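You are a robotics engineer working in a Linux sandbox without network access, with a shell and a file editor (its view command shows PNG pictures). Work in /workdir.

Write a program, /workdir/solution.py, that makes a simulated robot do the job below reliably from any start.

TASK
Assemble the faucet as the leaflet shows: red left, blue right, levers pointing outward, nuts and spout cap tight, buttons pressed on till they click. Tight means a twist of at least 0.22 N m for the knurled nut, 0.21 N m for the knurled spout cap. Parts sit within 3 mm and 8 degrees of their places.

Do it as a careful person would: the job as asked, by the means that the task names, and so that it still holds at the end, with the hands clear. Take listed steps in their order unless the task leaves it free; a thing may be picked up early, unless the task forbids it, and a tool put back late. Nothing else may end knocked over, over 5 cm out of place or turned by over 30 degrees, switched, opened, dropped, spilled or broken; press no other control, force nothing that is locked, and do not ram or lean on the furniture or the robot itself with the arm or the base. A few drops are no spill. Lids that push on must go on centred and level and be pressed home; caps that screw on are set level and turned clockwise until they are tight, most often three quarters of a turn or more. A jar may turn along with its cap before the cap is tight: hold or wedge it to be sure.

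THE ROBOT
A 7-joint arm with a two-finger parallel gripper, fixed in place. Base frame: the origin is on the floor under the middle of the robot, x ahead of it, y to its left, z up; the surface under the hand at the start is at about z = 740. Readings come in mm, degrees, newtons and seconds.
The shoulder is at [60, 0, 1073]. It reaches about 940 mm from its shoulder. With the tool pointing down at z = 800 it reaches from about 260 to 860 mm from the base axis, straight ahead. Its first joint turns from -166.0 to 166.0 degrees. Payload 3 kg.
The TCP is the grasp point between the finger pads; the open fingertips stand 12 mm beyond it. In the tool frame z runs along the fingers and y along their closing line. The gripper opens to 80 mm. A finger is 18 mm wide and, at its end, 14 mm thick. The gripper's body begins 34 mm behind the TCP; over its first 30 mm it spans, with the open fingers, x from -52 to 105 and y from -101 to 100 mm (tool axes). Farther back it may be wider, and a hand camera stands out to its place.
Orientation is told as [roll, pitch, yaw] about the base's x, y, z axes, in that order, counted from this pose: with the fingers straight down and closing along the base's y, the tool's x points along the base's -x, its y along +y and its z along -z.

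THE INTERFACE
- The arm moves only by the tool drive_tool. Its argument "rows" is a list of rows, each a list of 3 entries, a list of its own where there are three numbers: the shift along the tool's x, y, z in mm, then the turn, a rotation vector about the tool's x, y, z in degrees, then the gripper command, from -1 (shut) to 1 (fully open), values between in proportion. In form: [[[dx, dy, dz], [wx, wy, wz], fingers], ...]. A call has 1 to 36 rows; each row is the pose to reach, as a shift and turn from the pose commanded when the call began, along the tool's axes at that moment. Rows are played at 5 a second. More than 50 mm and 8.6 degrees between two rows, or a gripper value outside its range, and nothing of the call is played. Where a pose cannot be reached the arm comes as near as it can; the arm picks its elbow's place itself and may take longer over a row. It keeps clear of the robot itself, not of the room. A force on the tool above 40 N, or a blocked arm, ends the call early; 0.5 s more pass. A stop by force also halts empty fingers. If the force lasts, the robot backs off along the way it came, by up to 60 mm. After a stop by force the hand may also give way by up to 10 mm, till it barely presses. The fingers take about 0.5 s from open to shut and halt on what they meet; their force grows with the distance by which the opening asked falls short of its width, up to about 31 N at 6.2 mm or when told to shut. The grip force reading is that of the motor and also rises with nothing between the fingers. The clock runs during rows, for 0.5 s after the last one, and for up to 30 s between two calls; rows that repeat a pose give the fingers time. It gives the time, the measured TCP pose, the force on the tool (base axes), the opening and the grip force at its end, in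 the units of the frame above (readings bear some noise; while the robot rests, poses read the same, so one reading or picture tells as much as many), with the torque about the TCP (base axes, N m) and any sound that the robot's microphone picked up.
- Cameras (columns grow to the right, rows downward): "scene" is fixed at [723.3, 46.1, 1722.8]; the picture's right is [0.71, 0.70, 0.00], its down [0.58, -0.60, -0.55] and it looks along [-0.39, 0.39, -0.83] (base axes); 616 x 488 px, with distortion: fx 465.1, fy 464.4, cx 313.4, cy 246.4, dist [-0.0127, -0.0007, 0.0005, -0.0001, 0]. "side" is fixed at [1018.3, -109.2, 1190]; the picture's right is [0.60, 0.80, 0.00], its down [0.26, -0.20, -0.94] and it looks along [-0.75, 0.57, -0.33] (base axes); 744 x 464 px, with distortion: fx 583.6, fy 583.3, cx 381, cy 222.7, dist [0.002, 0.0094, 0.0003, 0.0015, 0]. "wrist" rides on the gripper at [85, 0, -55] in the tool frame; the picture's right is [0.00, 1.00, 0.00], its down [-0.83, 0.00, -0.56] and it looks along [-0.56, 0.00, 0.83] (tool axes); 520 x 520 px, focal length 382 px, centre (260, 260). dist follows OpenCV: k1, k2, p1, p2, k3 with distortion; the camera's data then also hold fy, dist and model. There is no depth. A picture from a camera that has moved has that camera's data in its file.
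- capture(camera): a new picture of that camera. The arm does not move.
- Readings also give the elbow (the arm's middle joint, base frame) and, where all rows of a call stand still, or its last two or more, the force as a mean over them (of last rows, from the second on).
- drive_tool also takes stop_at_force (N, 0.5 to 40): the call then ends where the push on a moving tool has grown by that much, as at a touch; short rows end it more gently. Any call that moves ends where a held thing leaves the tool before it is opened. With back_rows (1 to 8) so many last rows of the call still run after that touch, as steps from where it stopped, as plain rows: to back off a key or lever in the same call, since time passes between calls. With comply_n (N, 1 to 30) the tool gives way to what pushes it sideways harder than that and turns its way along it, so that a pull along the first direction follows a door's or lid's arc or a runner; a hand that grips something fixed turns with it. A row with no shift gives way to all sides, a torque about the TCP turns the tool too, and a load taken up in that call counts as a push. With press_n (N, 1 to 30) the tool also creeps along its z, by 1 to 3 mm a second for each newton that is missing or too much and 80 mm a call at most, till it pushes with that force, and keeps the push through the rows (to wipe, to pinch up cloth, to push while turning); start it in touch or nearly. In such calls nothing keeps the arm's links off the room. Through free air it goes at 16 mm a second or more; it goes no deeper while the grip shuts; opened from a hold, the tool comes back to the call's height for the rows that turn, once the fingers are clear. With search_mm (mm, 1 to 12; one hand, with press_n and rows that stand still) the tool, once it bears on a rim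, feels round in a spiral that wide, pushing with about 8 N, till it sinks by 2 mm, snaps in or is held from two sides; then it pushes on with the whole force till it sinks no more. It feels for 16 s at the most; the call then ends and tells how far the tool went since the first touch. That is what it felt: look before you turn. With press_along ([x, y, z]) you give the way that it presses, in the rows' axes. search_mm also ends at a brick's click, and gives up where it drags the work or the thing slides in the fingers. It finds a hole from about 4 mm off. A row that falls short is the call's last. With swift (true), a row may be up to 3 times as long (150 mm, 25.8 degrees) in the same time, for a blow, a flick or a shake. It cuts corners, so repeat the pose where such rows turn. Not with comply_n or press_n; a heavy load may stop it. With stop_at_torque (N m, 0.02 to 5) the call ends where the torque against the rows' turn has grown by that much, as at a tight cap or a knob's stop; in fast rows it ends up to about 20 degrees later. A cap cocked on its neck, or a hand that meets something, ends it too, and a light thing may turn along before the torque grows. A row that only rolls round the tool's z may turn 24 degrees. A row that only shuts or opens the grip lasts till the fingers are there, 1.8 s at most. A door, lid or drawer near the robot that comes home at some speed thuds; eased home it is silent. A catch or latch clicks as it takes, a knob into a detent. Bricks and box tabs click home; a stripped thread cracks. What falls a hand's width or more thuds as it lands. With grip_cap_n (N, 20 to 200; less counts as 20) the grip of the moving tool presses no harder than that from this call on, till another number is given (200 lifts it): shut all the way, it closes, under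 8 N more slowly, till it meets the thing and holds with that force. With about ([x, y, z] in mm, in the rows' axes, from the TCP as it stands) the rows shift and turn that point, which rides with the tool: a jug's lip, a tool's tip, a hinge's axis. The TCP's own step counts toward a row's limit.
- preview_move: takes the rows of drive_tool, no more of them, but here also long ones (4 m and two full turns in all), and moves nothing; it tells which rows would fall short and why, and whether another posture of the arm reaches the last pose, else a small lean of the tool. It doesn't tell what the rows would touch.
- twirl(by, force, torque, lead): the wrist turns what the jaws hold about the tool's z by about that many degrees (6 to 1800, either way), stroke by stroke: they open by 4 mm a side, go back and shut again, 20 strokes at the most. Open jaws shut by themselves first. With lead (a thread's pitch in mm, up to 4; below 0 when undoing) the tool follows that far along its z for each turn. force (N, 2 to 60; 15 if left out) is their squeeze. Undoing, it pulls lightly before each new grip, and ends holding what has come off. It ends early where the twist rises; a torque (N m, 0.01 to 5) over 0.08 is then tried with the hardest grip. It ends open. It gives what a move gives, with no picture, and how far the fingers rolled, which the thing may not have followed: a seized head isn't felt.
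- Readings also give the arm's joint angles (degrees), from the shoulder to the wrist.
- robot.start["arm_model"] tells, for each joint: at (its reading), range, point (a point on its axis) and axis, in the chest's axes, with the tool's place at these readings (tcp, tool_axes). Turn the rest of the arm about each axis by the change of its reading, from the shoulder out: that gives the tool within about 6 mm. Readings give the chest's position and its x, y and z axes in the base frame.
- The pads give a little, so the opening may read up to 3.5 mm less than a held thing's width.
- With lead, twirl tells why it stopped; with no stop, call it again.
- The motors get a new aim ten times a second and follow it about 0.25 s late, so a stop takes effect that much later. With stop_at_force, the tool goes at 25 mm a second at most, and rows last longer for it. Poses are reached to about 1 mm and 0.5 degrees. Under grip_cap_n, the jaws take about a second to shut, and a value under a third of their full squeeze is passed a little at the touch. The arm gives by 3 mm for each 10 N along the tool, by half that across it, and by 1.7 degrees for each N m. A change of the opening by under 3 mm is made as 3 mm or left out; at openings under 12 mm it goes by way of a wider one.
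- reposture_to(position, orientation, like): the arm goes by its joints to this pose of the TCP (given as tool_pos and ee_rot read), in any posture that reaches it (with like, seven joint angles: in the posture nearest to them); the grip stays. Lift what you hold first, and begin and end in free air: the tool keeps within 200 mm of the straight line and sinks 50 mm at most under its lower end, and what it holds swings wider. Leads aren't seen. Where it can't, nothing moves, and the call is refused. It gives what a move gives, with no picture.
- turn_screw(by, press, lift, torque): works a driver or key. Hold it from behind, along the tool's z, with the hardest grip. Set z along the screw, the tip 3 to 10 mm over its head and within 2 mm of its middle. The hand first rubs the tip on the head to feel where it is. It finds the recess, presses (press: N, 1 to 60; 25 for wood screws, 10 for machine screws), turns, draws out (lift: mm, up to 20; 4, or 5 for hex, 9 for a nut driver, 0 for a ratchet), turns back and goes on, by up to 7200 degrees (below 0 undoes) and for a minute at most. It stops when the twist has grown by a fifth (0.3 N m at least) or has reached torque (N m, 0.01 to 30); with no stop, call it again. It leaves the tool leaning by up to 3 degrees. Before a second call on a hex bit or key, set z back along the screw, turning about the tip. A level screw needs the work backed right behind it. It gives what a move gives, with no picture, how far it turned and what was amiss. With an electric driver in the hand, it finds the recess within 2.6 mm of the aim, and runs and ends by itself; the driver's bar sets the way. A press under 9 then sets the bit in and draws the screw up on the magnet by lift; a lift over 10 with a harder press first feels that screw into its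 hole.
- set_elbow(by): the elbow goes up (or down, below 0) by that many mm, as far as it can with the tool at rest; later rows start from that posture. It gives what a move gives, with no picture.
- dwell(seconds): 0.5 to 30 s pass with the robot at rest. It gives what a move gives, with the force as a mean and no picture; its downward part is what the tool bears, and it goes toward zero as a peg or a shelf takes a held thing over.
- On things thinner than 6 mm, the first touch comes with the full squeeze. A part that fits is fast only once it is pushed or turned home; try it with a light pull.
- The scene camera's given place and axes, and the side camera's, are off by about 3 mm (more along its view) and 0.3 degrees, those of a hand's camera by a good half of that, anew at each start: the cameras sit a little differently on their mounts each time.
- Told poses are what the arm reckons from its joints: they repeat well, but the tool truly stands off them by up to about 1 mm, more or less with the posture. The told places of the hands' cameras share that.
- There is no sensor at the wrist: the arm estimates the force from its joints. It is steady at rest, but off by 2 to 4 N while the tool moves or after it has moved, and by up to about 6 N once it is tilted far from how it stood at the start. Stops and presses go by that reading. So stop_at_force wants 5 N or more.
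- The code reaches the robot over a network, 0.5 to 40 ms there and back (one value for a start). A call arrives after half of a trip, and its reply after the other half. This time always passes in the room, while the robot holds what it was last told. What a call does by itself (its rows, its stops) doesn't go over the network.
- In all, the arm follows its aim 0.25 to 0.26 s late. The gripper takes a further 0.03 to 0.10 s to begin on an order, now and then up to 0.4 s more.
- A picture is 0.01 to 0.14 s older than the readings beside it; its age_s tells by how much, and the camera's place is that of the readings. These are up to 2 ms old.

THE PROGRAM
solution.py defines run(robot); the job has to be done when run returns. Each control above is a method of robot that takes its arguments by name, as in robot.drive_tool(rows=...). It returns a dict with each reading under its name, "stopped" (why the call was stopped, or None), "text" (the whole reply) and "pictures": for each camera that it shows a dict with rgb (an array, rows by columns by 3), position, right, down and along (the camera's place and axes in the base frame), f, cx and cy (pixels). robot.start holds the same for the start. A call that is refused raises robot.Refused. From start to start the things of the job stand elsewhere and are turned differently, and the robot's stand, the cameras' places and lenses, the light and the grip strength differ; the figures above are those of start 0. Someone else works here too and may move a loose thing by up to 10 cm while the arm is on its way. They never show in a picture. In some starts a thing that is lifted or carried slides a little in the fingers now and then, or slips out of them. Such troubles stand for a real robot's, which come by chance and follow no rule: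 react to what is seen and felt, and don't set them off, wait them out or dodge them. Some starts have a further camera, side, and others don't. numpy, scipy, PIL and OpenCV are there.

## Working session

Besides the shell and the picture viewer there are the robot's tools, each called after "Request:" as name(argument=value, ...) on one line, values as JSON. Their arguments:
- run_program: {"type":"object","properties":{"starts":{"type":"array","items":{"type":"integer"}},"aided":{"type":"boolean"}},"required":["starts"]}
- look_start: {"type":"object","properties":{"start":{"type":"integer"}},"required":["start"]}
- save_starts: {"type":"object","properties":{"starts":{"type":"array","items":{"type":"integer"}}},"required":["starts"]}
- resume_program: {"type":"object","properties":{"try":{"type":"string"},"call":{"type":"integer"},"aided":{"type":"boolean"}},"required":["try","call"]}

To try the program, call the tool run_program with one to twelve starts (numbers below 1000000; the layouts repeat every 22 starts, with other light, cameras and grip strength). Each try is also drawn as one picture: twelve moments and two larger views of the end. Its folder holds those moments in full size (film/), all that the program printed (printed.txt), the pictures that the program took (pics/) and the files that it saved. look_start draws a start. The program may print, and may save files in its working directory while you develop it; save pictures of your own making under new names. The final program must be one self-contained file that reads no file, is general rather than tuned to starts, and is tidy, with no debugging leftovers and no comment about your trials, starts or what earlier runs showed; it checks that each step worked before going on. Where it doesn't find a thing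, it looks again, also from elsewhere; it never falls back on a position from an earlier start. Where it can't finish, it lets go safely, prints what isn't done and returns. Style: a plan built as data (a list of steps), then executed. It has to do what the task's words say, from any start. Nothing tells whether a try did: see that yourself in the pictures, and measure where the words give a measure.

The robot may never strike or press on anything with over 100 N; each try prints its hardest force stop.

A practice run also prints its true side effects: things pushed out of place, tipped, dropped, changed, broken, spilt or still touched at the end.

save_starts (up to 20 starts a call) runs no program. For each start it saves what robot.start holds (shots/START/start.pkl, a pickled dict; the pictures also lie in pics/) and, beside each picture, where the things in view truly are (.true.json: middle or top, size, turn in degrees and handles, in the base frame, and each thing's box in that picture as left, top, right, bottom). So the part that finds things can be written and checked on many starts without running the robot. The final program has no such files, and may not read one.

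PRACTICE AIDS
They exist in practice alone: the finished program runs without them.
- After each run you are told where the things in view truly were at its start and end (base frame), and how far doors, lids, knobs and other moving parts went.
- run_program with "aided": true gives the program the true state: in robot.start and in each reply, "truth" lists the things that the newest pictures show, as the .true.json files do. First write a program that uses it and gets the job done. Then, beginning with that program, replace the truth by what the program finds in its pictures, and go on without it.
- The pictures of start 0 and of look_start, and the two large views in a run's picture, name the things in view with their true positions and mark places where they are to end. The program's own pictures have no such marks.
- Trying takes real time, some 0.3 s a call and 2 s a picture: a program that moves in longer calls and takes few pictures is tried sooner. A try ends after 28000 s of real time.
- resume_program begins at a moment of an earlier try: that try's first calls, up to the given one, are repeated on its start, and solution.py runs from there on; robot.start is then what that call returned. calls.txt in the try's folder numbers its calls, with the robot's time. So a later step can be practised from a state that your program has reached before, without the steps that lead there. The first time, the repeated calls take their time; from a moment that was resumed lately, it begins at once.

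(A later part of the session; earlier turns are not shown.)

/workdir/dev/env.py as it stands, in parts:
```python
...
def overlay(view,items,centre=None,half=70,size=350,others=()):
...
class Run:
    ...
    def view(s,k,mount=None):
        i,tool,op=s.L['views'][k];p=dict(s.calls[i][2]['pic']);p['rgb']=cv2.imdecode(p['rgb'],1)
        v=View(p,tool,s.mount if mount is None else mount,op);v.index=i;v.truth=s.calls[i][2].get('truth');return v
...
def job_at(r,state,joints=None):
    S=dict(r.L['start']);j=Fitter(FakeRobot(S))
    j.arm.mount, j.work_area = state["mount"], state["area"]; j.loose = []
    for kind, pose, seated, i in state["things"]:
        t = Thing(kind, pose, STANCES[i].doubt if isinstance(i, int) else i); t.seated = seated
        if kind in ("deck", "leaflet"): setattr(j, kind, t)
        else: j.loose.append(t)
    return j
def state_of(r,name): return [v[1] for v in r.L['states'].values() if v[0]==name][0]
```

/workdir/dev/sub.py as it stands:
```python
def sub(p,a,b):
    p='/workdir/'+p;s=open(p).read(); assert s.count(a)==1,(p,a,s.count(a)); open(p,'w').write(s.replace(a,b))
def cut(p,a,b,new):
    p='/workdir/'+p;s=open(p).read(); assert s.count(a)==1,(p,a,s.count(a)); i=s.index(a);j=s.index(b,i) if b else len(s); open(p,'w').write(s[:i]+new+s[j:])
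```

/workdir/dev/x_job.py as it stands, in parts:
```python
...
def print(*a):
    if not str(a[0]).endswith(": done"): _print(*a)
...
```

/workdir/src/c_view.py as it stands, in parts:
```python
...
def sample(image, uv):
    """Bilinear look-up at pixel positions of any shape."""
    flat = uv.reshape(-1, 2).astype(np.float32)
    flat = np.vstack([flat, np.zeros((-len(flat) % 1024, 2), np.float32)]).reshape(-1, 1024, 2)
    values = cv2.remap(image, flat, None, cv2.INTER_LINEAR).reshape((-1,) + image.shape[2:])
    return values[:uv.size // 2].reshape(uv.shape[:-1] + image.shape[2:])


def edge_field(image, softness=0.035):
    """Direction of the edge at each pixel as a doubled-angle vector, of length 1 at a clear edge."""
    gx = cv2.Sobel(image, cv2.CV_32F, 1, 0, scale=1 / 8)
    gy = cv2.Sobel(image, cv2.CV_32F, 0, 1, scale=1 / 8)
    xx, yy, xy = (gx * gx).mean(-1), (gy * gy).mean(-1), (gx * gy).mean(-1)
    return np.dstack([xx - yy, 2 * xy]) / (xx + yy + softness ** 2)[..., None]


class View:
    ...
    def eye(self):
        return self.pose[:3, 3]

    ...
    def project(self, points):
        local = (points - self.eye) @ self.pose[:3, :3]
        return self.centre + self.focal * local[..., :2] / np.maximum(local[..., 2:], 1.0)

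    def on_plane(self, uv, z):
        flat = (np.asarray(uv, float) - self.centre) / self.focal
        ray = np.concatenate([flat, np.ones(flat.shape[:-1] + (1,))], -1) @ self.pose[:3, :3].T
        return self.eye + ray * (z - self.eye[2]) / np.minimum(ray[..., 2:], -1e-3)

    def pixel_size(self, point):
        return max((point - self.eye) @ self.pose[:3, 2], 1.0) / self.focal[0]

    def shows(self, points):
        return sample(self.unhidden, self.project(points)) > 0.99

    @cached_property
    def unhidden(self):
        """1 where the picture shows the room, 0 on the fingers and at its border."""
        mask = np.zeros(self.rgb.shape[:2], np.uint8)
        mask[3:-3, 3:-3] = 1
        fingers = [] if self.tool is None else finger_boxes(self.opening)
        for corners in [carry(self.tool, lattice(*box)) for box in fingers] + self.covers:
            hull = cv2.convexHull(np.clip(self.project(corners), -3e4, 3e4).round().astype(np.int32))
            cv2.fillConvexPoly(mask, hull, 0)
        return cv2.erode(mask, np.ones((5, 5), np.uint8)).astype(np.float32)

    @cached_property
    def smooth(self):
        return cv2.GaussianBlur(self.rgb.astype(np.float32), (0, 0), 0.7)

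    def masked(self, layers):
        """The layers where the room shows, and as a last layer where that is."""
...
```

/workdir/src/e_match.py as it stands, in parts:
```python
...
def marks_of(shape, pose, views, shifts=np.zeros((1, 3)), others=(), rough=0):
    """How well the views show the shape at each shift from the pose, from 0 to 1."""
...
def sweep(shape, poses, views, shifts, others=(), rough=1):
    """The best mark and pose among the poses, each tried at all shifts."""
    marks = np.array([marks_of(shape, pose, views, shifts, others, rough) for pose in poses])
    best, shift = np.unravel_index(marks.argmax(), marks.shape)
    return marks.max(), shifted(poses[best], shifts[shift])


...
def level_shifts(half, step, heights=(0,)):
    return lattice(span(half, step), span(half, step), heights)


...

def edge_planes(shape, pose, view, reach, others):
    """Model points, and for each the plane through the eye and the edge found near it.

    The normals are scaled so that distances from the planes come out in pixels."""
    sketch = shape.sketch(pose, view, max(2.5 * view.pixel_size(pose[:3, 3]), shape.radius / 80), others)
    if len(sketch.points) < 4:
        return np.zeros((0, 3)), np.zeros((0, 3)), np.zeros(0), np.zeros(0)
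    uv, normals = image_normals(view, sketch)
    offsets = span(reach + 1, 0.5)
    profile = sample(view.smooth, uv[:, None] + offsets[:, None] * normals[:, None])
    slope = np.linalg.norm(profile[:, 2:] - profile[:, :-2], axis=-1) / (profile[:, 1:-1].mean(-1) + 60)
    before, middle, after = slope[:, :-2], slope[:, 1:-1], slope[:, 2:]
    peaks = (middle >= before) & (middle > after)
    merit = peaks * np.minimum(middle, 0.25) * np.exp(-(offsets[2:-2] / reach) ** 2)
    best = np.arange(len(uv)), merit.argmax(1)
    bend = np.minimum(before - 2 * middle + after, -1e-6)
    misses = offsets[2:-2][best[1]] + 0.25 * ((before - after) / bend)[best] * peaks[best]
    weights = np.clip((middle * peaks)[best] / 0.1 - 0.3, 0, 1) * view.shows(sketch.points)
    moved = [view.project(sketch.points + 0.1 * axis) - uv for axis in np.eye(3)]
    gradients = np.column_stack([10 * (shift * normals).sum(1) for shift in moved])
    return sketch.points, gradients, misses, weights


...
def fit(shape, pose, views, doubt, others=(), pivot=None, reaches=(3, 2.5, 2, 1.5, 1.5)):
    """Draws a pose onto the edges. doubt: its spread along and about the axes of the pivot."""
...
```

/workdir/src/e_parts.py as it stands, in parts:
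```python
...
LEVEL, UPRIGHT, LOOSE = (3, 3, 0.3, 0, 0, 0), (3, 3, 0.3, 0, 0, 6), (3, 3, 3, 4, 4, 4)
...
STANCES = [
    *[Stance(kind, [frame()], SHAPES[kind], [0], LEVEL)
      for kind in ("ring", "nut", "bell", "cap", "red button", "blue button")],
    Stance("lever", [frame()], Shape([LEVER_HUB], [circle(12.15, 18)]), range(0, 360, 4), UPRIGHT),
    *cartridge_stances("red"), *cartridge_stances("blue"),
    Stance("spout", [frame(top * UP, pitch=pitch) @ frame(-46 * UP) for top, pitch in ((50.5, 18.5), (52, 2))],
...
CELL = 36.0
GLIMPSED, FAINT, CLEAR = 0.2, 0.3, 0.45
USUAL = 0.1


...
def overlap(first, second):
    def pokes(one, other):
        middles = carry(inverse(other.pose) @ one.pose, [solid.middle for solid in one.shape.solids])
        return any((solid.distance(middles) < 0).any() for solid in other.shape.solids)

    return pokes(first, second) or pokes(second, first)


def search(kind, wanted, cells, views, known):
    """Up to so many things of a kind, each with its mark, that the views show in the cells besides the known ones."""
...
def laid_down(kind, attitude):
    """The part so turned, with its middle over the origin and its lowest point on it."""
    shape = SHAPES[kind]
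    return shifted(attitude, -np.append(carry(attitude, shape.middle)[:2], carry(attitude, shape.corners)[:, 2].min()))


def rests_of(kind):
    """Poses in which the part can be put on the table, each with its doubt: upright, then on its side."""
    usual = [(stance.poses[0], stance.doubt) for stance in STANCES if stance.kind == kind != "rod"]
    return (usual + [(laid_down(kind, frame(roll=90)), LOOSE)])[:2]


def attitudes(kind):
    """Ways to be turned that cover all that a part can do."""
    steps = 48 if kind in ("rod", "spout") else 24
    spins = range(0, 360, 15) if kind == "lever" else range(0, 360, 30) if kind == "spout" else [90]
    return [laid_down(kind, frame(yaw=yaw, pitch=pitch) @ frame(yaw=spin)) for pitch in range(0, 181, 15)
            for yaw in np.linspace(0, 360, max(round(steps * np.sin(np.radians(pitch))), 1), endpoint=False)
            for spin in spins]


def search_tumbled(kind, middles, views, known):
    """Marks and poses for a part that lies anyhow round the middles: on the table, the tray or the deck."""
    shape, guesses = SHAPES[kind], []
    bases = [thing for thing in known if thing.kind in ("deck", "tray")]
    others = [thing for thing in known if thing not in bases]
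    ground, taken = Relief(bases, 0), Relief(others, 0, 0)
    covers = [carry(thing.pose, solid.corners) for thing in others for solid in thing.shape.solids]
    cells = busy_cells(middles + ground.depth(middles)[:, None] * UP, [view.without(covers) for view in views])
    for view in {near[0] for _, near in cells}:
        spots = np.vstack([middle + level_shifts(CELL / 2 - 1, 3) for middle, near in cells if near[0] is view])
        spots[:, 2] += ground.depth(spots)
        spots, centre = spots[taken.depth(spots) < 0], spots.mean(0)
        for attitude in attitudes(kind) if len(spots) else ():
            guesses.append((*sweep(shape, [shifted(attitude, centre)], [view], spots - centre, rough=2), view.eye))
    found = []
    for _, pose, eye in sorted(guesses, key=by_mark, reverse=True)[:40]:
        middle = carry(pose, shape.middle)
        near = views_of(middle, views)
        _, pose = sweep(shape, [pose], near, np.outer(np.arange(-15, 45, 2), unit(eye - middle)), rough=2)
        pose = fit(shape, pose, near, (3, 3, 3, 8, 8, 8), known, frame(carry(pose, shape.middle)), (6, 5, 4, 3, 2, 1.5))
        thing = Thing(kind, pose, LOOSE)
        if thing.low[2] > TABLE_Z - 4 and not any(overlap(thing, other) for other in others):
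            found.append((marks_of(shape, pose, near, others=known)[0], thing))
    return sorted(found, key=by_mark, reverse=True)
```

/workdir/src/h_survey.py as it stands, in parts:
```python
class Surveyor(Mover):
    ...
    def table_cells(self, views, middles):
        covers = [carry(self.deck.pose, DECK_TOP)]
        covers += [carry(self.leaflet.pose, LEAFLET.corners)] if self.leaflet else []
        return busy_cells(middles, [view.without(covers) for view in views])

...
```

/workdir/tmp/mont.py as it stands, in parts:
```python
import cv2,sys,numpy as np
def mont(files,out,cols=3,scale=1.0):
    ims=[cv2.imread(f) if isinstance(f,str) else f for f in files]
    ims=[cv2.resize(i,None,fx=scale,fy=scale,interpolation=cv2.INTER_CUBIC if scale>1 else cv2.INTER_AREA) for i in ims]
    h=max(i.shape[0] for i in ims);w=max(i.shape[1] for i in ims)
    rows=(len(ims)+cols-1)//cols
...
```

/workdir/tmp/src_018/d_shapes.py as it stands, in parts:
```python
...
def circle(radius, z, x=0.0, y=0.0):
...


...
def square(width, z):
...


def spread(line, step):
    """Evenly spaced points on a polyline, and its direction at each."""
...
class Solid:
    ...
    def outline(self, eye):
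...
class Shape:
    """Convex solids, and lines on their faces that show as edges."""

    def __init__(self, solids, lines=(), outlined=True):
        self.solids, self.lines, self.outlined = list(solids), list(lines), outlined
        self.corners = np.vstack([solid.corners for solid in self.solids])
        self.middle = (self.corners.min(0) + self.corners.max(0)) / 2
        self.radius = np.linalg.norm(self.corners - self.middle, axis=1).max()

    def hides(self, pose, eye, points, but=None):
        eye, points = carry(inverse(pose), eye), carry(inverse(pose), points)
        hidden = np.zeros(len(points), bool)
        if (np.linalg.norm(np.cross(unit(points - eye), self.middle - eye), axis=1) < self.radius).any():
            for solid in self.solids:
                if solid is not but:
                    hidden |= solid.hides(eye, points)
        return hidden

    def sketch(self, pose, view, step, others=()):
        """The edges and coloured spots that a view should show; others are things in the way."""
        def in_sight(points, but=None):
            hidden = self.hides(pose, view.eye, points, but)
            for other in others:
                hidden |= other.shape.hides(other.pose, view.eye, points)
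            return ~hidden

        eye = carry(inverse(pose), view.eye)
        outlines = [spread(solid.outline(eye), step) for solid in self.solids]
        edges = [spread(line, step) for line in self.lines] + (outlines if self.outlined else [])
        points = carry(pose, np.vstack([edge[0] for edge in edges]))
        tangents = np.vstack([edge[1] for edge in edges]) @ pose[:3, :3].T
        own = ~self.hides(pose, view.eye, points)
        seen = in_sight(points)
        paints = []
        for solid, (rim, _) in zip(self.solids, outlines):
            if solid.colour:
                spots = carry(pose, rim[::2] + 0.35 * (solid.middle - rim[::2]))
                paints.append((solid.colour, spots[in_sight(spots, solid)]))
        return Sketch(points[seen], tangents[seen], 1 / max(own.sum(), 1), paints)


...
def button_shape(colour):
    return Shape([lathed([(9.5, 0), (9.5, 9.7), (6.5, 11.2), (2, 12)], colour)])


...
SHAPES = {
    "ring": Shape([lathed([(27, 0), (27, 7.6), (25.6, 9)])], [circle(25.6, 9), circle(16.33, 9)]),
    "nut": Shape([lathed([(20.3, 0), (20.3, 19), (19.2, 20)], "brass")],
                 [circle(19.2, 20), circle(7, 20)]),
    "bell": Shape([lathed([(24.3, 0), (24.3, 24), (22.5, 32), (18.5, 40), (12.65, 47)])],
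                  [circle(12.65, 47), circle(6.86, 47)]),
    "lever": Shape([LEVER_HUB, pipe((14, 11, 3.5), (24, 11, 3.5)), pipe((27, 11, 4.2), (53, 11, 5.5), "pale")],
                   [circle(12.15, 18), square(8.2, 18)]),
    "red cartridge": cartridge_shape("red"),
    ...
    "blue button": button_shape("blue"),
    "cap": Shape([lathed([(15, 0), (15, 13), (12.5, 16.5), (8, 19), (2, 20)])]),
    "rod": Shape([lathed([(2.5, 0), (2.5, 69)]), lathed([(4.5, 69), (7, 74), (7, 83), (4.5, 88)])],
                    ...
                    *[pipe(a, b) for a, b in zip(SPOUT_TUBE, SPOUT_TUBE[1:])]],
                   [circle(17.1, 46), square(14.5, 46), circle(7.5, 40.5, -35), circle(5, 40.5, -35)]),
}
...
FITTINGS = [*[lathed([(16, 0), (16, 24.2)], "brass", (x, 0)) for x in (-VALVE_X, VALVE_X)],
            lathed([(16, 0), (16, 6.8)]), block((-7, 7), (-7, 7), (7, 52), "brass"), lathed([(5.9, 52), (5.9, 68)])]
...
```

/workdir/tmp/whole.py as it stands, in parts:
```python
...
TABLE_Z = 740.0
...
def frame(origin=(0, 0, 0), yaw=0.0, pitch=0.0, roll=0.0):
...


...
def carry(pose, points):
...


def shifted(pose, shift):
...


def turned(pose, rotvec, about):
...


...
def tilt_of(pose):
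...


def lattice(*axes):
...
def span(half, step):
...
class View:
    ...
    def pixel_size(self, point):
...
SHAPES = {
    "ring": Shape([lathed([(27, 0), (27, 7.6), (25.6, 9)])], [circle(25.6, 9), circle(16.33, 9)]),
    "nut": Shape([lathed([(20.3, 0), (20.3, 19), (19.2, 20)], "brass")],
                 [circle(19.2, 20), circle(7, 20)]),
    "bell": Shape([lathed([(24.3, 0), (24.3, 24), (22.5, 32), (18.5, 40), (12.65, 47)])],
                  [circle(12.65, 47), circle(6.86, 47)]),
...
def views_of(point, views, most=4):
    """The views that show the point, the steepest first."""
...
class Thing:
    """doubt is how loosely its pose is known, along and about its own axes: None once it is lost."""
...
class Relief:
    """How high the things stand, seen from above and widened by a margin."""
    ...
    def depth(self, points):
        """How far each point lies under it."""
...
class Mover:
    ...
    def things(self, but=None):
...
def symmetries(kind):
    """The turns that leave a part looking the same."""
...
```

Request:
run_program(starts=[2,6,7,13], aided=true)

```text
start 2: the program ran to its end; ended at 733 s after 566 calls; force stops 0; side effects: none; picture: runs/019_start2/film.png
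truly, at the start (base frame, mm): base ring middle [471.0, 231.0, 744.0], turned 165.0 degrees; base ring middle [253.0, 687.0, 744.0], turned -154.0 degrees; base ring middle [150.0, 650.0, 744.0], turned -100.0 degrees; red cartridge middle [616.0, 436.0, 780.0], turned 48.0 degrees; bell cover middle [329.0, 376.0, 763.0], turned -153.0 degrees; lever handle middle [64.0, 577.0, 749.0], turned -135.0 degrees; blue cartridge middle [637.0, 72.0, 780.0], turned -138.0 degrees; bell cover middle [239.0, 391.0, 763.0], turned -138.0 degrees; lever handle middle [25.0, 720.0, 749.0], turned -141.0 degrees; spout middle [773.0, 90.0, 765.0], turned -129.0 degrees; lift rod middle [718.0, 254.0, 790.0], turned -54.0 degrees; knurled nut middle [307.0, 573.0, 750.0], turned 108.0 degrees; red button middle [489.0, 161.0, 746.0], turned -50.0 degrees; knurled nut middle [165.0, 479.0, 750.0], turned -80.0 degrees; blue button middle [601.0, 136.0, 746.0], turned -64.0 degrees; knurled spout cap middle [582.0, 34.0, 750.0], turned -41.0 degrees
truly, at the end (base frame, mm): base ring middle [113.0, 496.0, 744.0], turned -111.0 degrees; base ring middle [318.0, 630.0, 744.0], turned -151.0 degrees; base ring middle [348.0, 341.0, 744.0], turned 25.0 degrees; red cartridge middle [675.0, 63.0, 750.0], turned 157.0 degrees; bell cover middle [460.0, 465.0, 835.0], turned -165.0 degrees; lever handle middle [57.0, 586.0, 749.0], turned -140.0 degrees; blue cartridge middle [315.0, 539.0, 750.0], turned 121.0 degrees; bell cover middle [478.0, 405.0, 865.0], turned 60.0 degrees; lever handle middle [512.0, 219.0, 750.0], turned 51.0 degrees; spout middle [152.0, 557.0, 765.0], turned 33.0 degrees; lift rod middle [649.0, 216.0, 745.0], turned -94.0 degrees; knurled nut middle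 [384.0, 273.0, 750.0], turned -148.0 degrees; red button middle [572.0, 152.0, 746.0], turned 5.0 degrees; knurled nut middle [451.0, 616.0, 761.0], turned -55.0 degrees; blue button middle [281.0, 494.0, 749.0], turned -78.0 degrees; knurled spout cap middle [324.0, 399.0, 750.0], turned -38.0 degrees
[119] rod table ([41, -3, 5], 86)
   [141] drive:  heard=thud pos=[74.7, 588.2, 875.1] op=79.9
[154] spout table ([10, 3, 25], 19)
   [171] drive:  heard=thud pos=[484.0, 462.5, 950.2] op=79.9
[184] bell deck ([41, -2, 95], 0)
[193]   saw ring 0.0 [0. 0. 0.]
[193] ring the ring is gone from under the hand
[199]   saw lever 0.73 [-4.6  8.3  0. ]
[206] lever the fingers met something on their way to the lever
[212]   saw nut 0.89 [-2.3 -3.3  0.2]
[242] nut deck ([38, 122, 21], 90)
   [260] drive:  heard=thud pos=[471.4, 394.3, 949.2] op=79.9
[274] ring deck ([-61, -75, 4], 0)
[306] lever tilt ([-52, 13, 10], 90)
   [324] drive:  heard=thud pos=[324.9, 485.7, 949.4] op=79.9
[337] nut deck ([-6, -206, 10], 0)
   [357] drive:  heard=thud pos=[525.0, 459.0, 950.3] op=79.9
[370] cap deck ([-155, -12, 10], 180)
   [387] drive:  heard=thud pos=[334.1, 491.8, 875.6] op=79.9
[400] blue button tilt ([14, -31, 9], 90)
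   [417] drive:  heard=thud pos=[556.4, 211.9, 875.2] op=79.5
[430] red button table ([-1, 4, 6], 0)
   [459] drive:  heard=thud pos=[139.6, 462.9, 875.3] op=79.9
[472] ring tilt ([-83, 3, 4], 180)
[503] bell deck ([4, -5, 125], 49)
[536] blue cartridge table ([-11, -35, 10], 90)
[566] red cartridge tilt ([-31, -55, 10], 90)
real 640 cpu 68 calls 566 pics 96

start 6: the program ran to its end; ended at 835 s after 667 calls; force stops 0; side effects: faucet lever2 on the floor; picture: runs/019_start6/film.png
truly, at the start (base frame, mm): base ring middle [390.0, -3.0, 744.0], turned -75.0 degrees; base ring middle [434.0, 443.0, 744.0], turned -17.0 degrees; base ring middle [423.0, 358.0, 744.0], turned 75.0 degrees; red cartridge middle [678.0, -16.0, 780.0], turned -55.0 degrees; bell cover middle [437.0, 200.0, 763.0], turned -118.0 degrees; lever handle middle [530.0, 242.0, 749.0], turned 152.0 degrees; blue cartridge middle [425.0, -216.0, 780.0], turned 167.0 degrees; bell cover middle [521.0, 338.0, 763.0], turned -104.0 degrees; lever handle middle [582.0, 459.0, 749.0], turned -65.0 degrees; spout middle [567.0, -479.0, 765.0], turned -67.0 degrees; lift rod middle [614.0, -261.0, 790.0], turned -91.0 degrees; knurled nut middle [416.0, 97.0, 750.0], turned -23.0 degrees; red button middle [461.0, -85.0, 746.0], turned 135.0 degrees; knurled nut middle [626.0, 220.0, 750.0], turned -76.0 degrees; blue button middle [495.0, -222.0, 746.0], turned -93.0 degrees; knurled spout cap middle [514.0, -337.0, 750.0], turned 123.0 degrees
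truly, at the end (base frame, mm): base ring middle [410.0, -32.0, 744.0], turned 60.0 degrees; base ring middle [687.0, 242.0, 744.0], turned 15.0 degrees; base ring middle [471.0, 277.0, 744.0], turned 132.0 degrees; red cartridge middle [401.0, 68.0, 750.0], turned 77.0 degrees; bell cover middle [466.0, 210.0, 764.0], turned 104.0 degrees; lever handle middle [597.0, -39.0, 822.0], turned 37.0 degrees; blue cartridge middle [479.0, 11.0, 750.0], turned -22.0 degrees; bell cover middle [554.0, 49.0, 835.0], turned -19.0 degrees; lever handle middle [56.0, -764.0, 10.0], turned 61.0 degrees; spout middle [626.0, 335.0, 765.0], turned -160.0 degrees; lift rod middle [541.0, 399.0, 745.0], turned -112.0 degrees; knurled nut middle [542.0, -296.0, 750.0], turned 177.0 degrees; red button middle [564.0, 224.0, 746.0], turned -117.0 degrees; knurled nut middle [614.0, 178.0, 752.0], turned -31.0 degrees; blue button middle [474.0, 472.0, 746.0], turned -27.0 degrees; knurled spout cap middle [160.0, -104.0, 56.0], turned 2.0 degrees
   [108] drive:  heard=thud pos=[584.5, 283.3, 876.6] op=79.4
[121] spout table ([-9, 1, 25], 19)
[152] rod table ([31, -27, 5], 86)
   [172] drive:  heard=thud, thud, thud pos=[566.8, -134.4, 950.1] op=79.8
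   [173] dwell:  heard=thud pos=[566.7, -134.3, 950.1] op=79.8
[185] cap deck ([-370, -24, -684], 180)
   [203] drive:  heard=thud pos=[598.7, -286.2, 875.4] op=80.1
[216] nut table ([8, 4, 10], 0)
   [235] drive:  heard=thud pos=[668.8, 239.3, 874.9] op=79.4
[248] ring tilt ([-1, 58, 4], 0)
[278] blue cartridge table ([18, -89, 10], 90)
   [296] drive:  heard=thud pos=[370.0, 167.5, 874.9] op=80.1
[309] bell tilt ([32, 36, 24], 127)
   [330] drive:  heard=thud pos=[675.1, 205.6, 874.6] op=79.4
[343] nut tilt ([2, -15, 12], 5)
[347]   saw lever 0.01 [0. 0. 0.]
[363]   hunted lever [ 3. -2.  0.] tilt 0.0
   [380] drive:  heard=thud pos=[643.5, -46.1, 948.7] op=80.1
[393] lever deck ([5, 13, 82], 90)
   [411] drive:  heard=thud pos=[419.8, 322.7, 875.3] op=79.4
[424] ring tilt ([10, -90, 4], 0)
   [441] drive:  heard=thud pos=[606.1, 38.1, 949.5] op=80.1
[454] bell deck ([13, -2, 95], 0)
[458]   saw lever 0.01 [0. 0. 0.]
[474]   hunted lever [  2. -10.   1.] tilt 0.0
   [493] drive:  heard=thud pos=[547.5, 12.6, 949.6] op=80.1
   [494] dwell:  heard=thud pos=[548.0, 12.4, 949.7] op=80.1
[506] lever deck ([-522, -739, -730], 90)
[510]   saw red button 0.0 [0. 0. 0.]
[526]   hunted red button [20. -1.  1.] tilt 0.0
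   [544] drive:  heard=thud pos=[625.0, 211.9, 874.9] op=79.4
[557] red button table ([4, -1, 6], 0)
   [575] drive:  heard=thud pos=[437.8, 395.5, 874.7] op=80.1
[588] blue button tilt ([-9, 116, 6], 180)
[636] red cartridge deck ([-174, -17, 10], 90)
[667] ring deck ([-157, 47, 4], 180)
real 780 cpu 74 calls 667 pics 117

start 7: the program ran to its end; ended at 735 s after 569 calls; force stops 0; side effects: none; picture: runs/019_start7/film.png
truly, at the start (base frame, mm): base ring middle [553.0, 506.0, 744.0], turned -133.0 degrees; base ring middle [382.0, 549.0, 744.0], turned -135.0 degrees; base ring middle [350.0, 162.0, 744.0], turned -38.0 degrees; red cartridge middle [389.0, -43.0, 780.0], turned 171.0 degrees; bell cover middle [344.0, 441.0, 763.0], turned 27.0 degrees; lever handle middle [331.0, 276.0, 749.0], turned -103.0 degrees; blue cartridge middle [366.0, -169.0, 780.0], turned 126.0 degrees; bell cover middle [477.0, 308.0, 763.0], turned 47.0 degrees; lever handle middle [653.0, 51.0, 749.0], turned 130.0 degrees; spout middle [603.0, -365.0, 767.0], turned -137.0 degrees; lift rod middle [548.0, -217.0, 790.0], turned -92.0 degrees; knurled nut middle [629.0, 303.0, 750.0], turned 86.0 degrees; red button middle [350.0, -105.0, 746.0], turned 168.0 degrees; knurled nut middle [558.0, 348.0, 750.0], turned 27.0 degrees; blue button middle [363.0, -232.0, 746.0], turned -92.0 degrees; knurled spout cap middle [381.0, -336.0, 750.0], turned 158.0 degrees
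truly, at the end (base frame, mm): base ring middle [431.0, 351.0, 744.0], turned -21.0 degrees; base ring middle [620.0, -66.0, 744.0], turned -165.0 degrees; base ring middle [515.0, 193.0, 816.0], turned -72.0 degrees; red cartridge middle [522.0, 20.0, 852.0], turned -109.0 degrees; bell cover middle [697.0, 527.0, 764.0], turned 132.0 degrees; lever handle middle [329.0, 405.0, 749.0], turned 70.0 degrees; blue cartridge middle [395.0, 84.0, 750.0], turned -51.0 degrees; bell cover middle [477.0, 308.0, 763.0], turned 46.0 degrees; spout middle [458.0, 374.0, 765.0], turned 50.0 degrees; lift rod middle [517.0, 245.0, 745.0], turned 61.0 degrees; red button middle [435.0, -299.0, 746.0], turned 154.0 degrees; knurled nut middle [337.0, 168.0, 750.0], turned 178.0 degrees; blue button middle [384.0, 451.0, 746.0], turned -122.0 degrees; knurled spout cap middle [415.0, 515.0, 755.0], turned 39.0 degrees
[118] rod table ([-44, -5, 5], 86)
[127]   saw spout 0.61 [-3.9 -0.6 -1.4]
   [141] drive:  heard=thud pos=[400.5, 455.3, 874.7] op=79.9
[154] spout table ([20, -23, 25], 19)
   [171] drive:  heard=thud pos=[462.9, 234.7, 948.7] op=80.1
[184] nut deck ([-157, 14, 17], 157)
   [202] drive:  heard=thud pos=[603.7, 298.8, 874.8] op=80.1
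[216] bell tilt ([139, 227, 24], 127)
   [234] drive:  heard=thud pos=[479.0, 225.7, 950.0] op=79.6
[247] ring deck ([-77, 185, 4], 0)
   [264] drive:  heard=thud pos=[513.7, 202.7, 951.4] op=80.1
[277] ring deck ([-7, 55, 76], 0)
   [294] drive:  heard=thud pos=[715.5, -36.4, 873.8] op=80.1
[307] lever tilt ([72, 26, 9], 25)
   [326] drive:  heard=thud pos=[595.8, -13.8, 875.7] op=80.1
[339] ring tilt ([-36, -60, 4], 0)
   [357] drive:  heard=thud pos=[451.3, 132.1, 950.8] op=80.1
[370] blue cartridge deck ([-96, -93, 10], 90)
   [388] drive:  heard=thud pos=[518.2, -0.1, 950.0] op=79.9
[401] nut deck ([2, 4, 82], 0)
[412] bell the fingers met something on their way to the bell
[446] lever tilt ([-71, -97, 9], 180)
[477] red cartridge deck ([-4, -18, 112], 0)
[481]   saw cap 0.51 [ 2.9  2.4 -0. ]
[486]   saw cap 0.57 [-2.8 -2.4  0. ]
   [494] drive:  heard=thud pos=[589.1, 35.2, 950.2] op=79.9
[507] cap deck ([-112, 457, 15], 90)
   [525] drive:  heard=thud pos=[489.0, -259.2, 874.3] op=79.9
[538] red button table ([-1, 1, 6], 0)
   [556] drive:  heard=thud pos=[324.7, 474.8, 875.4] op=80.1
[569] blue button table ([-1, 1, 6], 0)
real 630 cpu 64 calls 569 pics 99

start 13: the program ran to its end; ended at 786 s after 616 calls; force stops 0; side effects: none; picture: runs/019_start13/film.png
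truly, at the start (base frame, mm): base ring middle [24.0, 736.0, 744.0], turned 1.0 degrees; base ring middle [59.0, 489.0, 744.0], turned 139.0 degrees; base ring middle [-356.0, 519.0, 744.0], turned 102.0 degrees; red cartridge middle [271.0, 748.0, 780.0], turned -135.0 degrees; bell cover middle [-114.0, 465.0, 763.0], turned -118.0 degrees; lever handle middle [60.0, 379.0, 749.0], turned -63.0 degrees; blue cartridge middle [482.0, 350.0, 780.0], turned -28.0 degrees; bell cover middle [-173.0, 718.0, 763.0], turned -3.0 degrees; lever handle middle [-132.0, 637.0, 749.0], turned -148.0 degrees; spout middle [584.0, 547.0, 765.0], turned -136.0 degrees; lift rod middle [344.0, 563.0, 790.0], turned -12.0 degrees; knurled nut middle [-196.0, 425.0, 750.0], turned 45.0 degrees; red button middle [275.0, 403.0, 746.0], turned 101.0 degrees; knurled nut middle [-345.0, 599.0, 750.0], turned -121.0 degrees; blue button middle [434.0, 431.0, 746.0], turned -71.0 degrees; knurled spout cap middle [347.0, 448.0, 750.0], turned 134.0 degrees
truly, at the end (base frame, mm): base ring middle [321.0, 371.0, 744.0], turned 160.0 degrees; base ring middle [276.0, 596.0, 760.0], turned 29.0 degrees; base ring middle [110.0, 466.0, 744.0], turned -124.0 degrees; red cartridge middle [-144.0, 533.0, 750.0], turned -163.0 degrees; bell cover middle [-255.0, 426.0, 764.0], turned -106.0 degrees; lever handle middle [-245.0, 493.0, 750.0], turned 117.0 degrees; blue cartridge middle [157.0, 544.0, 822.0], turned 121.0 degrees; bell cover middle [291.0, 331.0, 764.0], turned 79.0 degrees; lever handle middle [-48.0, 310.0, 747.0], turned -135.0 degrees; spout middle [185.0, 490.0, 765.0], turned 173.0 degrees; lift rod middle [313.0, 404.0, 745.0], turned 70.0 degrees; knurled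 nut middle [59.0, 544.0, 822.0], turned 90.0 degrees; red button middle [-190.0, 468.0, 749.0], turned 139.0 degrees; knurled nut middle [-192.0, 527.0, 750.0], turned -96.0 degrees; blue button middle [-210.0, 454.0, 749.0], turned -64.0 degrees; knurled spout cap middle [-97.0, 533.0, 750.0], turned -166.0 degrees
[126] rod table ([6, -25, 5], 86)
   [147] drive:  heard=thud pos=[219.5, 508.1, 874.8] op=80.0
[160] spout table ([7, 27, 25], 19)
   [178] drive:  heard=thud pos=[-163.6, 517.1, 874.9] op=80.0
[191] cap table ([4, -1, 10], 0)
   [208] drive:  heard=thud pos=[45.1, 546.6, 952.5] op=79.4
[221] nut deck ([-47, 0, 82], 0)
   [238] drive:  heard=thud pos=[-228.4, 469.2, 875.0] op=79.4
[251] nut tilt ([25, -8, 10], 0)
   [269] drive:  heard=thud pos=[-200.8, 393.4, 874.4] op=80.0
[282] bell tilt ([-48, -30, 24], 180)
[313] blue cartridge deck ([-25, -36, 82], 90)
   [340] drive:  heard=thud pos=[430.3, 431.6, 875.5] op=80.0
[353] ring tilt ([-51, -58, 4], 0)
   [372] drive:  heard=thud pos=[216.1, 526.6, 950.0] op=79.8
[385] ring deck ([58, 3, 20], 40)
   [402] drive:  heard=thud pos=[-182.5, 393.9, 875.0] op=80.0
[415] lever tilt ([-50, 41, 10], 90)
   [436] drive:  heard=thud pos=[-134.8, 511.9, 873.8] op=80.0
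[449] blue button tilt ([-20, 6, 9], 90)
   [473] drive:  heard=thud pos=[-102.0, 398.4, 875.6] op=79.4
[487] red button tilt ([-63, 2, 9], 90)
[519] red cartridge tilt ([-25, 93, 10], 90)
   [537] drive:  heard=thud pos=[153.6, 523.6, 949.3] op=79.6
[551] ring deck ([6, -101, 4], 0)
   [572] drive:  heard=thud pos=[174.6, 498.3, 951.7] op=80.0
[585] bell deck ([127, -232, 24], 127)
   [602] drive:  heard=thud pos=[-19.8, 368.2, 874.6] op=79.6
[616] lever table ([-8, -109, 7], 90)
real 685 cpu 66 calls 616 pics 102
```

```bash
cd /workdir/dev; export OMP_NUM_THREADS=1; cat > q.py <<'E'
from env import *
ims=[]
for n in (2,6,7,13):
    r=Run(f'019_start{n}')
    for kind,spot,ks,st,o,c in r.L['drops']:
        if o and o['tilt']>20 and 'cartridge' not in kind:
            vs=views_of(np.array(o['centre']),[r.view(k) for k in ks])
            if vs:
                v=vs[0];im=overlay(v,[],np.array(o['centre']),max(SHAPES[kind].radius*1.2,25)/v.pixel_size(np.array(o['centre'])),200)
                cv2.putText(im,f"{n} {kind} {o['tilt']}",(3,14),0,0.5,(0,255,255),1);ims.append(im)
ims+=[ims[0]*0]*(-len(ims)%6)
cv2.imwrite('../tmp/a.png',np.vstack([np.hstack(ims[k:k+6]) for k in range(0,len(ims),6)]))
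E
python3 q.py | cut -c1-400
```

```text
(no output)
```

View /workdir/tmp/a.png

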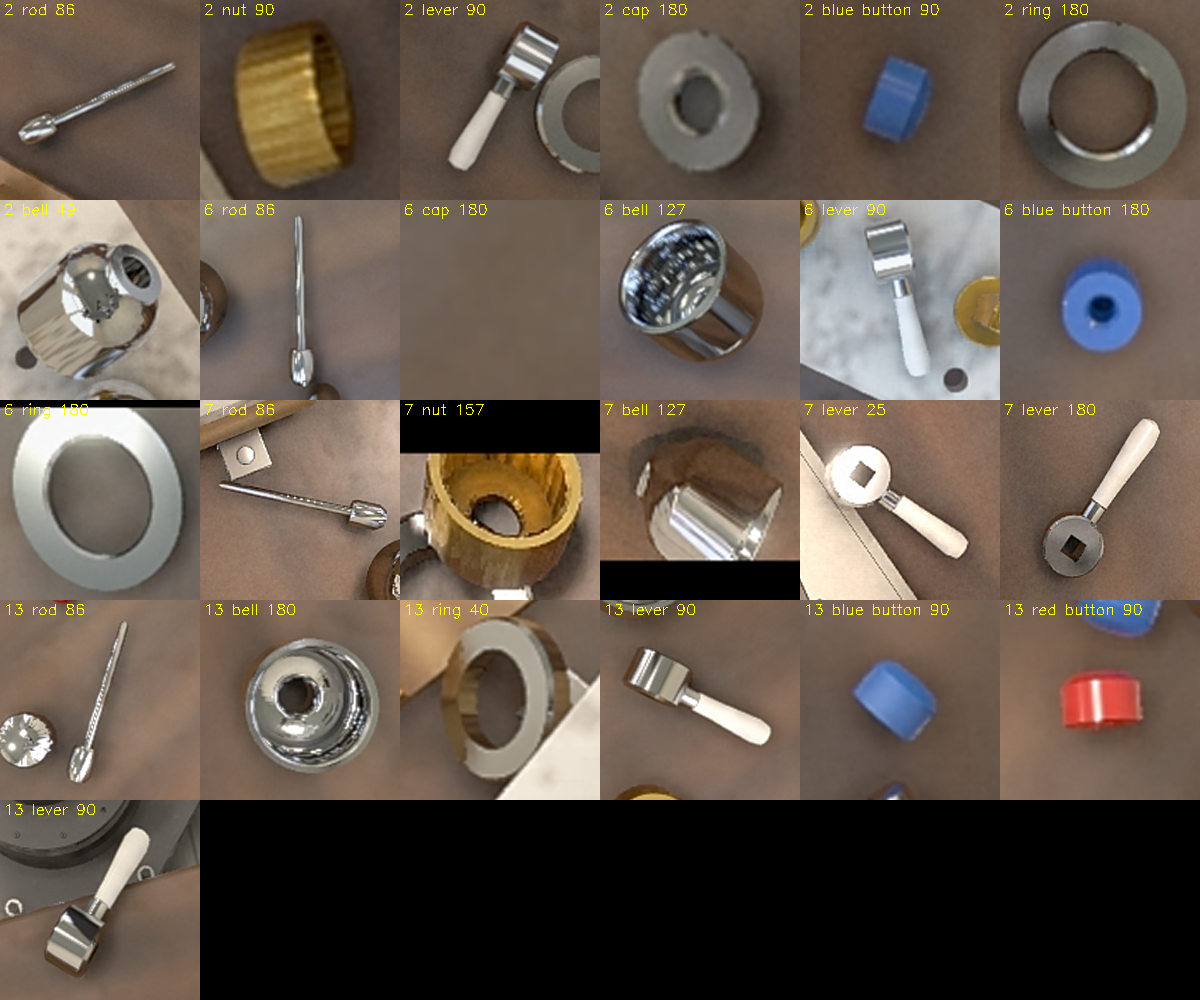

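```bash
cd /workdir/dev; export OMP_NUM_THREADS=1; python3 - <<'E'
from sub import *
d='src/d_shapes.py'
sub(d,'[circle(25.6, 9), circle(16.33, 9)])','[circle(25.6, 9), circle(16.33, 9)],\n                  underside=(26.7, 16.8))')
sub(d,'[circle(19.2, 20), circle(7, 20)]),','[circle(19.2, 20), circle(7, 20)], underside=(20, 16.8)),')
sub(d,'[circle(12.65, 47), circle(6.86, 47)]),','[circle(12.65, 47), circle(6.86, 47)], underside=(24, 21.3)),')
sub(d,'[circle(12.15, 18), square(8.2, 18)]),','[circle(12.15, 18), square(8.2, 18), square(8.4, 0)], underside=[13.2]),')
sub(d,'(8, 19), (2, 20)])]),','(8, 19), (2, 20)])], underside=(14.7, 6.8)),')
sub(d,'(2, 12)], colour)])','(2, 12)], colour)], underside=(9.2, 3.3))')
sub(d,'circle(5, 40.5, -35)]),','circle(5, 40.5, -35)],\n                   underside=[20.2]),')
sub(d,'''    """Convex solids, and lines on their faces that show as edges."""

    def __init__(self, solids, lines=(), outlined=True):
        self.solids, self.lines, self.outlined = list(solids), list(lines), outlined
''','''    """Convex solids, and lines on their faces that show as edges. underside: radii of circles there."""

    def __init__(self, solids, lines=(), outlined=True, underside=()):
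        self.solids, self.lines, self.outlined = list(solids), list(lines), outlined
        self.underside = [circle(radius, 0) for radius in underside]
''')
sub(d,'''        edges = [spread(line, step) for line in self.lines] + (outlines if self.outlined else [])
''','''        lines = self.lines + (self.underside if eye[2] < 0 else [])
        edges = [spread(line, step) for line in lines] + (outlines if self.outlined else [])
''')
sub(d,'''    def hides(self, pose, eye, points, but=None):
''','''    @cached_property
    def core(self):
        """Those of its solids that stand on its axis, with their middle as the origin."""
        solids = [solid for solid in self.solids if abs(solid.middle[:2]).max() < 0.1]
        lines = [line for line in self.lines if len(line) > 5 and abs(line[:-1, :2].mean(0)).max() < 0.1]
        return Shape(solids, lines, underside=[line[0, 0] for line in self.underside])

    def hides(self, pose, eye, points, but=None):
''')
sub(d,''', with their middle as the origin."""''','''."""''')
sub('src/e_match.py','''def edge_planes(''','''def climb(shape, pose, views, others):
    """Betters a rough pose by small turns and shifts, as long as its mark rises."""
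    for angle, step, rough in ((9, 3, 2), (4.5, 1.5, 1), (2.5, 1, 1)):
        turns, shifts, best = np.vstack([np.eye(3), -np.eye(3), [0, 0, 0]]), lattice(*[span(2, 1)] * 3), 0
        for _ in range(6):
            poses = [turned(pose, angle * turn, carry(pose, shape.middle)) for turn in turns]
            mark, pose = sweep(shape, poses, views, step * shifts, others, rough)
            if mark < best + 0.003:
                break
            best = mark
    return pose


def edge_planes(''')
p='src/e_parts.py'
cut(p,'def rests_of(',None,'''def rests_of(kind):
    """Poses to let go of the part in, on the table, each with its doubt afterwards. Upright comes first."""
    usual = [(stance.poses[0], stance.doubt) for stance in STANCES if stance.kind == kind != "rod"]
    rolls = [] if len(usual) > 1 else [90] if kind == "rod" else [30, 105]
    return usual + [(laid_down(kind, frame(roll=roll)), None) for roll in rolls]


def attitudes(step):
    """Poses whose axes point all ways."""
    return [frame(yaw=yaw, pitch=pitch) for pitch in range(0, 181, step) for yaw in
            np.linspace(0, 360, max(round(360 / step * np.sin(np.radians(pitch))), 1), endpoint=False)]


def novelty(view, known):
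    """How much each pixel's surroundings hold strong edges that belong to nothing known."""
    strength = np.linalg.norm(edge_field(np.log(view.smooth + 20), 0.08), axis=-1) * view.unhidden
    for thing in known:
        for solid in thing.shape.solids:
            hull = view.outline(carry(thing.pose, solid.corners))
            cv2.polylines(strength, [hull], True, 0, 7)
            if thing.kind not in ("deck", "tray") or solid in FITTINGS:
                cv2.fillConvexPoly(strength, hull, 0)
    return strength


def search_tumbled(kind, middles, views, known):
    """Marks and poses for a part that lies anyhow round the middles: on the table, the tray or the deck."""
    shape, core, guesses = SHAPES[kind], SHAPES[kind].core, []
    bases = [thing for thing in known if thing.kind in ("deck", "tray")]
    others, ground, strange = [thing for thing in known if thing not in bases], Relief(bases, 0), {}
    for view in views:
        size = round(1.6 * min(core.radius, 30) / view.pixel_size(view.on_plane(view.centre, TABLE_Z)))
        strange[view] = cv2.blur(novelty(view, known), (size, size))
    for middle in middles:
        spots = middle + lattice(*[span(1.5 * CELL - 1, 3)] * 2, range(4, 135, 5))
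        spots, near = spots[abs(ground.depth(spots) + 24) < 22], views_of(middle, views, 3)
        if len(near) > 1:
            spots = spots[np.sort([sample(strange[view], view.project(spots)) for view in near], 0)[-2] > NOVEL]
            for attitude in attitudes(10 if core.radius > 40 else 15) if len(spots) else ():
                pose = shifted(attitude, spots.mean(0) - carry(attitude, core.middle))
                guesses.append(sweep(core, [pose], near, spots - spots.mean(0), rough=2))
    found, tried = [], []
    for _, pose in sorted(guesses, key=by_mark, reverse=True):
        middle = carry(pose, core.middle)
        if len(tried) < 10 and sum(np.linalg.norm(middle - spot) < 15 for spot in tried) < 4:
            tried.append(middle)
            near, spins = views_of(middle, views), range(0, 360, 6) if len(symmetries(kind)) < 3 else [0]
            poses = [turned(pose, flip * pose[:3, 0], middle) @ frame(yaw=spin) for spin in spins for flip in (0, 180)]
            pose = climb(shape, sweep(shape, poses, near, lattice(*[span(3, 3)] * 3), rough=2)[1], near, known)
            thing = Thing(kind, fit(shape, pose, near, LOOSE, known, frame(carry(pose, shape.middle))), LOOSE)
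            if thing.low[2] > TABLE_Z - 4 and not any(overlap(thing, other) for other in others):
                found.append((marks_of(shape, thing.pose, near, others=known)[0], thing))
    return sorted(found, key=by_mark, reverse=True)
''')
sub(p,'USUAL = 0.1\n','USUAL, NOVEL = 0.1, 0.07\n')
v='src/c_view.py'
sub(v,'''            hull = cv2.convexHull(np.clip(self.project(corners), -3e4, 3e4).round().astype(np.int32))
            cv2.fillConvexPoly(mask, hull, 0)
''','''            cv2.fillConvexPoly(mask, self.outline(corners), 0)
''')
sub(v,'''    def on_plane(''','''    def outline(self, corners):
        return cv2.convexHull(np.clip(self.project(corners), -3e4, 3e4).round().astype(np.int32))

    def on_plane(''')
E
cat > t_drop.py <<'E'
from env import *
def cases(ns):
  for n in ns:
    if n==17:
        r=Run('018_start17');ks=[k for k,v in enumerate(r.L['views']) if v[0]>733][:24]
        j=job_at(r,state_of(r,'spout'));j.loose=[t for t in j.loose if t.kind!='spout'];spot=np.array([608.,-438,740])
        yield n,'spout',spot,views_of(spot,[r.view(k) for k in ks],4),j,dict(centre=[639,-466,771],tilt=93);continue
    r=Run(f'019_start{n}')
    for kind,spot,ks,st,o,c in r.L['drops']:
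        if o and abs(o['centre']-spot)[:2].max()<150:
            yield n,kind,spot,[r.view(k) for k in ks],job_at(r,st),o
if __name__=='__main__':
  for n,kind,spot,views,j,o in cases(map(int,sys.argv[1:])):
    t=time.time();known=j.things()
    U=search(kind,2,j.table_cells(views,spot+level_shifts(150,CELL)),views,known)
    F=search_tumbled(kind,spot+level_shifts(110,3*CELL),views,known)
    def say(F): return [(round(float(m),2),int(np.linalg.norm(th.middle-o['centre'])),int(tilt_of(th.pose))) for m,th in F]
    print(n,kind,len(views),'z',int(o['centre'][2]),'tilt',o['tilt'],'U',say(U),'T',say(F[:3]),round(time.time()-t),flush=True)
E
(python3 t_drop.py 17 2 6 > ../tmp/f1.txt 2>&1 &) ; timeout 570 python3 t_drop.py 7 13 > ../tmp/f2.txt 2>&1; cat ../tmp/f1.txt ../tmp/f2.txt
```

```text
17 spout 4 z 771 tilt 93 U [] T [(0.29, 55, 88), (0.29, 226, 125), (0.25, 48, 80)] 91
2 rod 3 z 745 tilt 86 U [] T [(0.71, 1, 88), (0.71, 1, 88), (0.7, 1, 88)] 61
2 spout 3 z 765 tilt 19 U [(0.64, 2, 19)] T [(0.64, 1, 18)] 110
2 bell 3 z 835 tilt 0 U [] T [(0.7, 1, 2), (0.7, 1, 2), (0.68, 1, 3)] 59
2 nut 3 z 761 tilt 90 U [(0.39, 13, 0)] T [(0.7, 1, 88), (0.7, 1, 88), (0.5, 10, 151)] 107
2 ring 3 z 744 tilt 0 U [(0.76, 0, 0)] T [(0.66, 160, 122), (0.2, 146, 56), (0.0, 175, 54)] 46
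2 lever 3 z 750 tilt 90 U [(0.42, 1, 0)] T [(0.56, 246, 35), (0.5, 230, 37), (0.46, 3, 8)] 39
2 blue button 3 z 749 tilt 90 U [(0.57, 4, 0)] T [(0.78, 1, 83), (0.6, 1, 24), (0.59, 2, 15)] 36
7 rod 3 z 745 tilt 86 U [(0.33, 206, 0)] T [(0.63, 1, 87), (0.63, 1, 87), (0.63, 1, 87)] 37
7 spout 3 z 765 tilt 19 U [(0.64, 1, 17)] T [(0.63, 1, 17)] 85
7 ring 3 z 816 tilt 0 U [] T [(0.74, 1, 0), (0.71, 1, 179), (0.71, 1, 179)] 79
7 lever 3 z 749 tilt 25 U [] T [] 25
7 ring 3 z 744 tilt 0 U [(0.82, 0, 0)] T [(0.81, 0, 175), (0.81, 0, 175), (0.8, 0, 176)] 44
7 blue cartridge 3 z 750 tilt 90 U [(0.53, 0, 89)] T [] 138
7 nut 3 z 822 tilt 0 U [(0.57, 202, 0)] T [(0.8, 0, 0), (0.8, 0, 0), (0.8, 0, 0)] 55
7 lever 3 z 749 tilt 180 U [(0.72, 0, 0)] T [(0.76, 0, 175), (0.76, 0, 174), (0.75, 0, 172)] 70
```

```bash
cd /workdir/dev; export OMP_NUM_THREADS=1; pkill -f t_drop; tail -n +9 ../tmp/f1.txt; cat > q.py <<'E'
from t_drop import *
ims=[]
for n,kind,spot,views,j,o in cases([17,2,7]):
    if (n,kind) not in ((17,'spout'),(2,'lever'),(7,'lever'),(7,'blue cartridge')) or o['tilt']==180: continue
    known=j.things();core=SHAPES[kind].core;c=np.array(o['centre'],float)
    v=views[0];N=novelty(v,known);size = round(1.6 * min(core.radius, 30) / v.pixel_size(v.on_plane(v.centre, TABLE_Z)))
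    B=cv2.blur(N,(size,size))
    im=bgr(v);im[...,2]=np.where(B>NOVEL,255,im[...,2]);im[...,1]=np.maximum(im[...,1],(N*255).astype(np.uint8));cv2.circle(im,tuple(v.project(c).astype(int).tolist()),4,(255,0,0),-1)
    ims.append(cv2.resize(im,(480,480)));print(n,kind,core.radius,size,sample(B,v.project(c)))
cv2.imwrite('../tmp/a.png',np.vstack([np.hstack(ims[:2]),np.hstack(ims[2:4])]))
E
python3 q.py
```

```text
2 red button 3 z 746 tilt 0 U [(0.86, 1, 0)] T [(0.87, 1, 4), (0.77, 1, 32), (0.76, 3, 33)] 26
17 spout 30.80990100600779 46 0.37915164
2 lever 16.224980739587952 34 0.37715837
7 lever 16.224980739587952 34 0.049509864
7 blue cartridge 41.23105625617661 50 0.24803531
```

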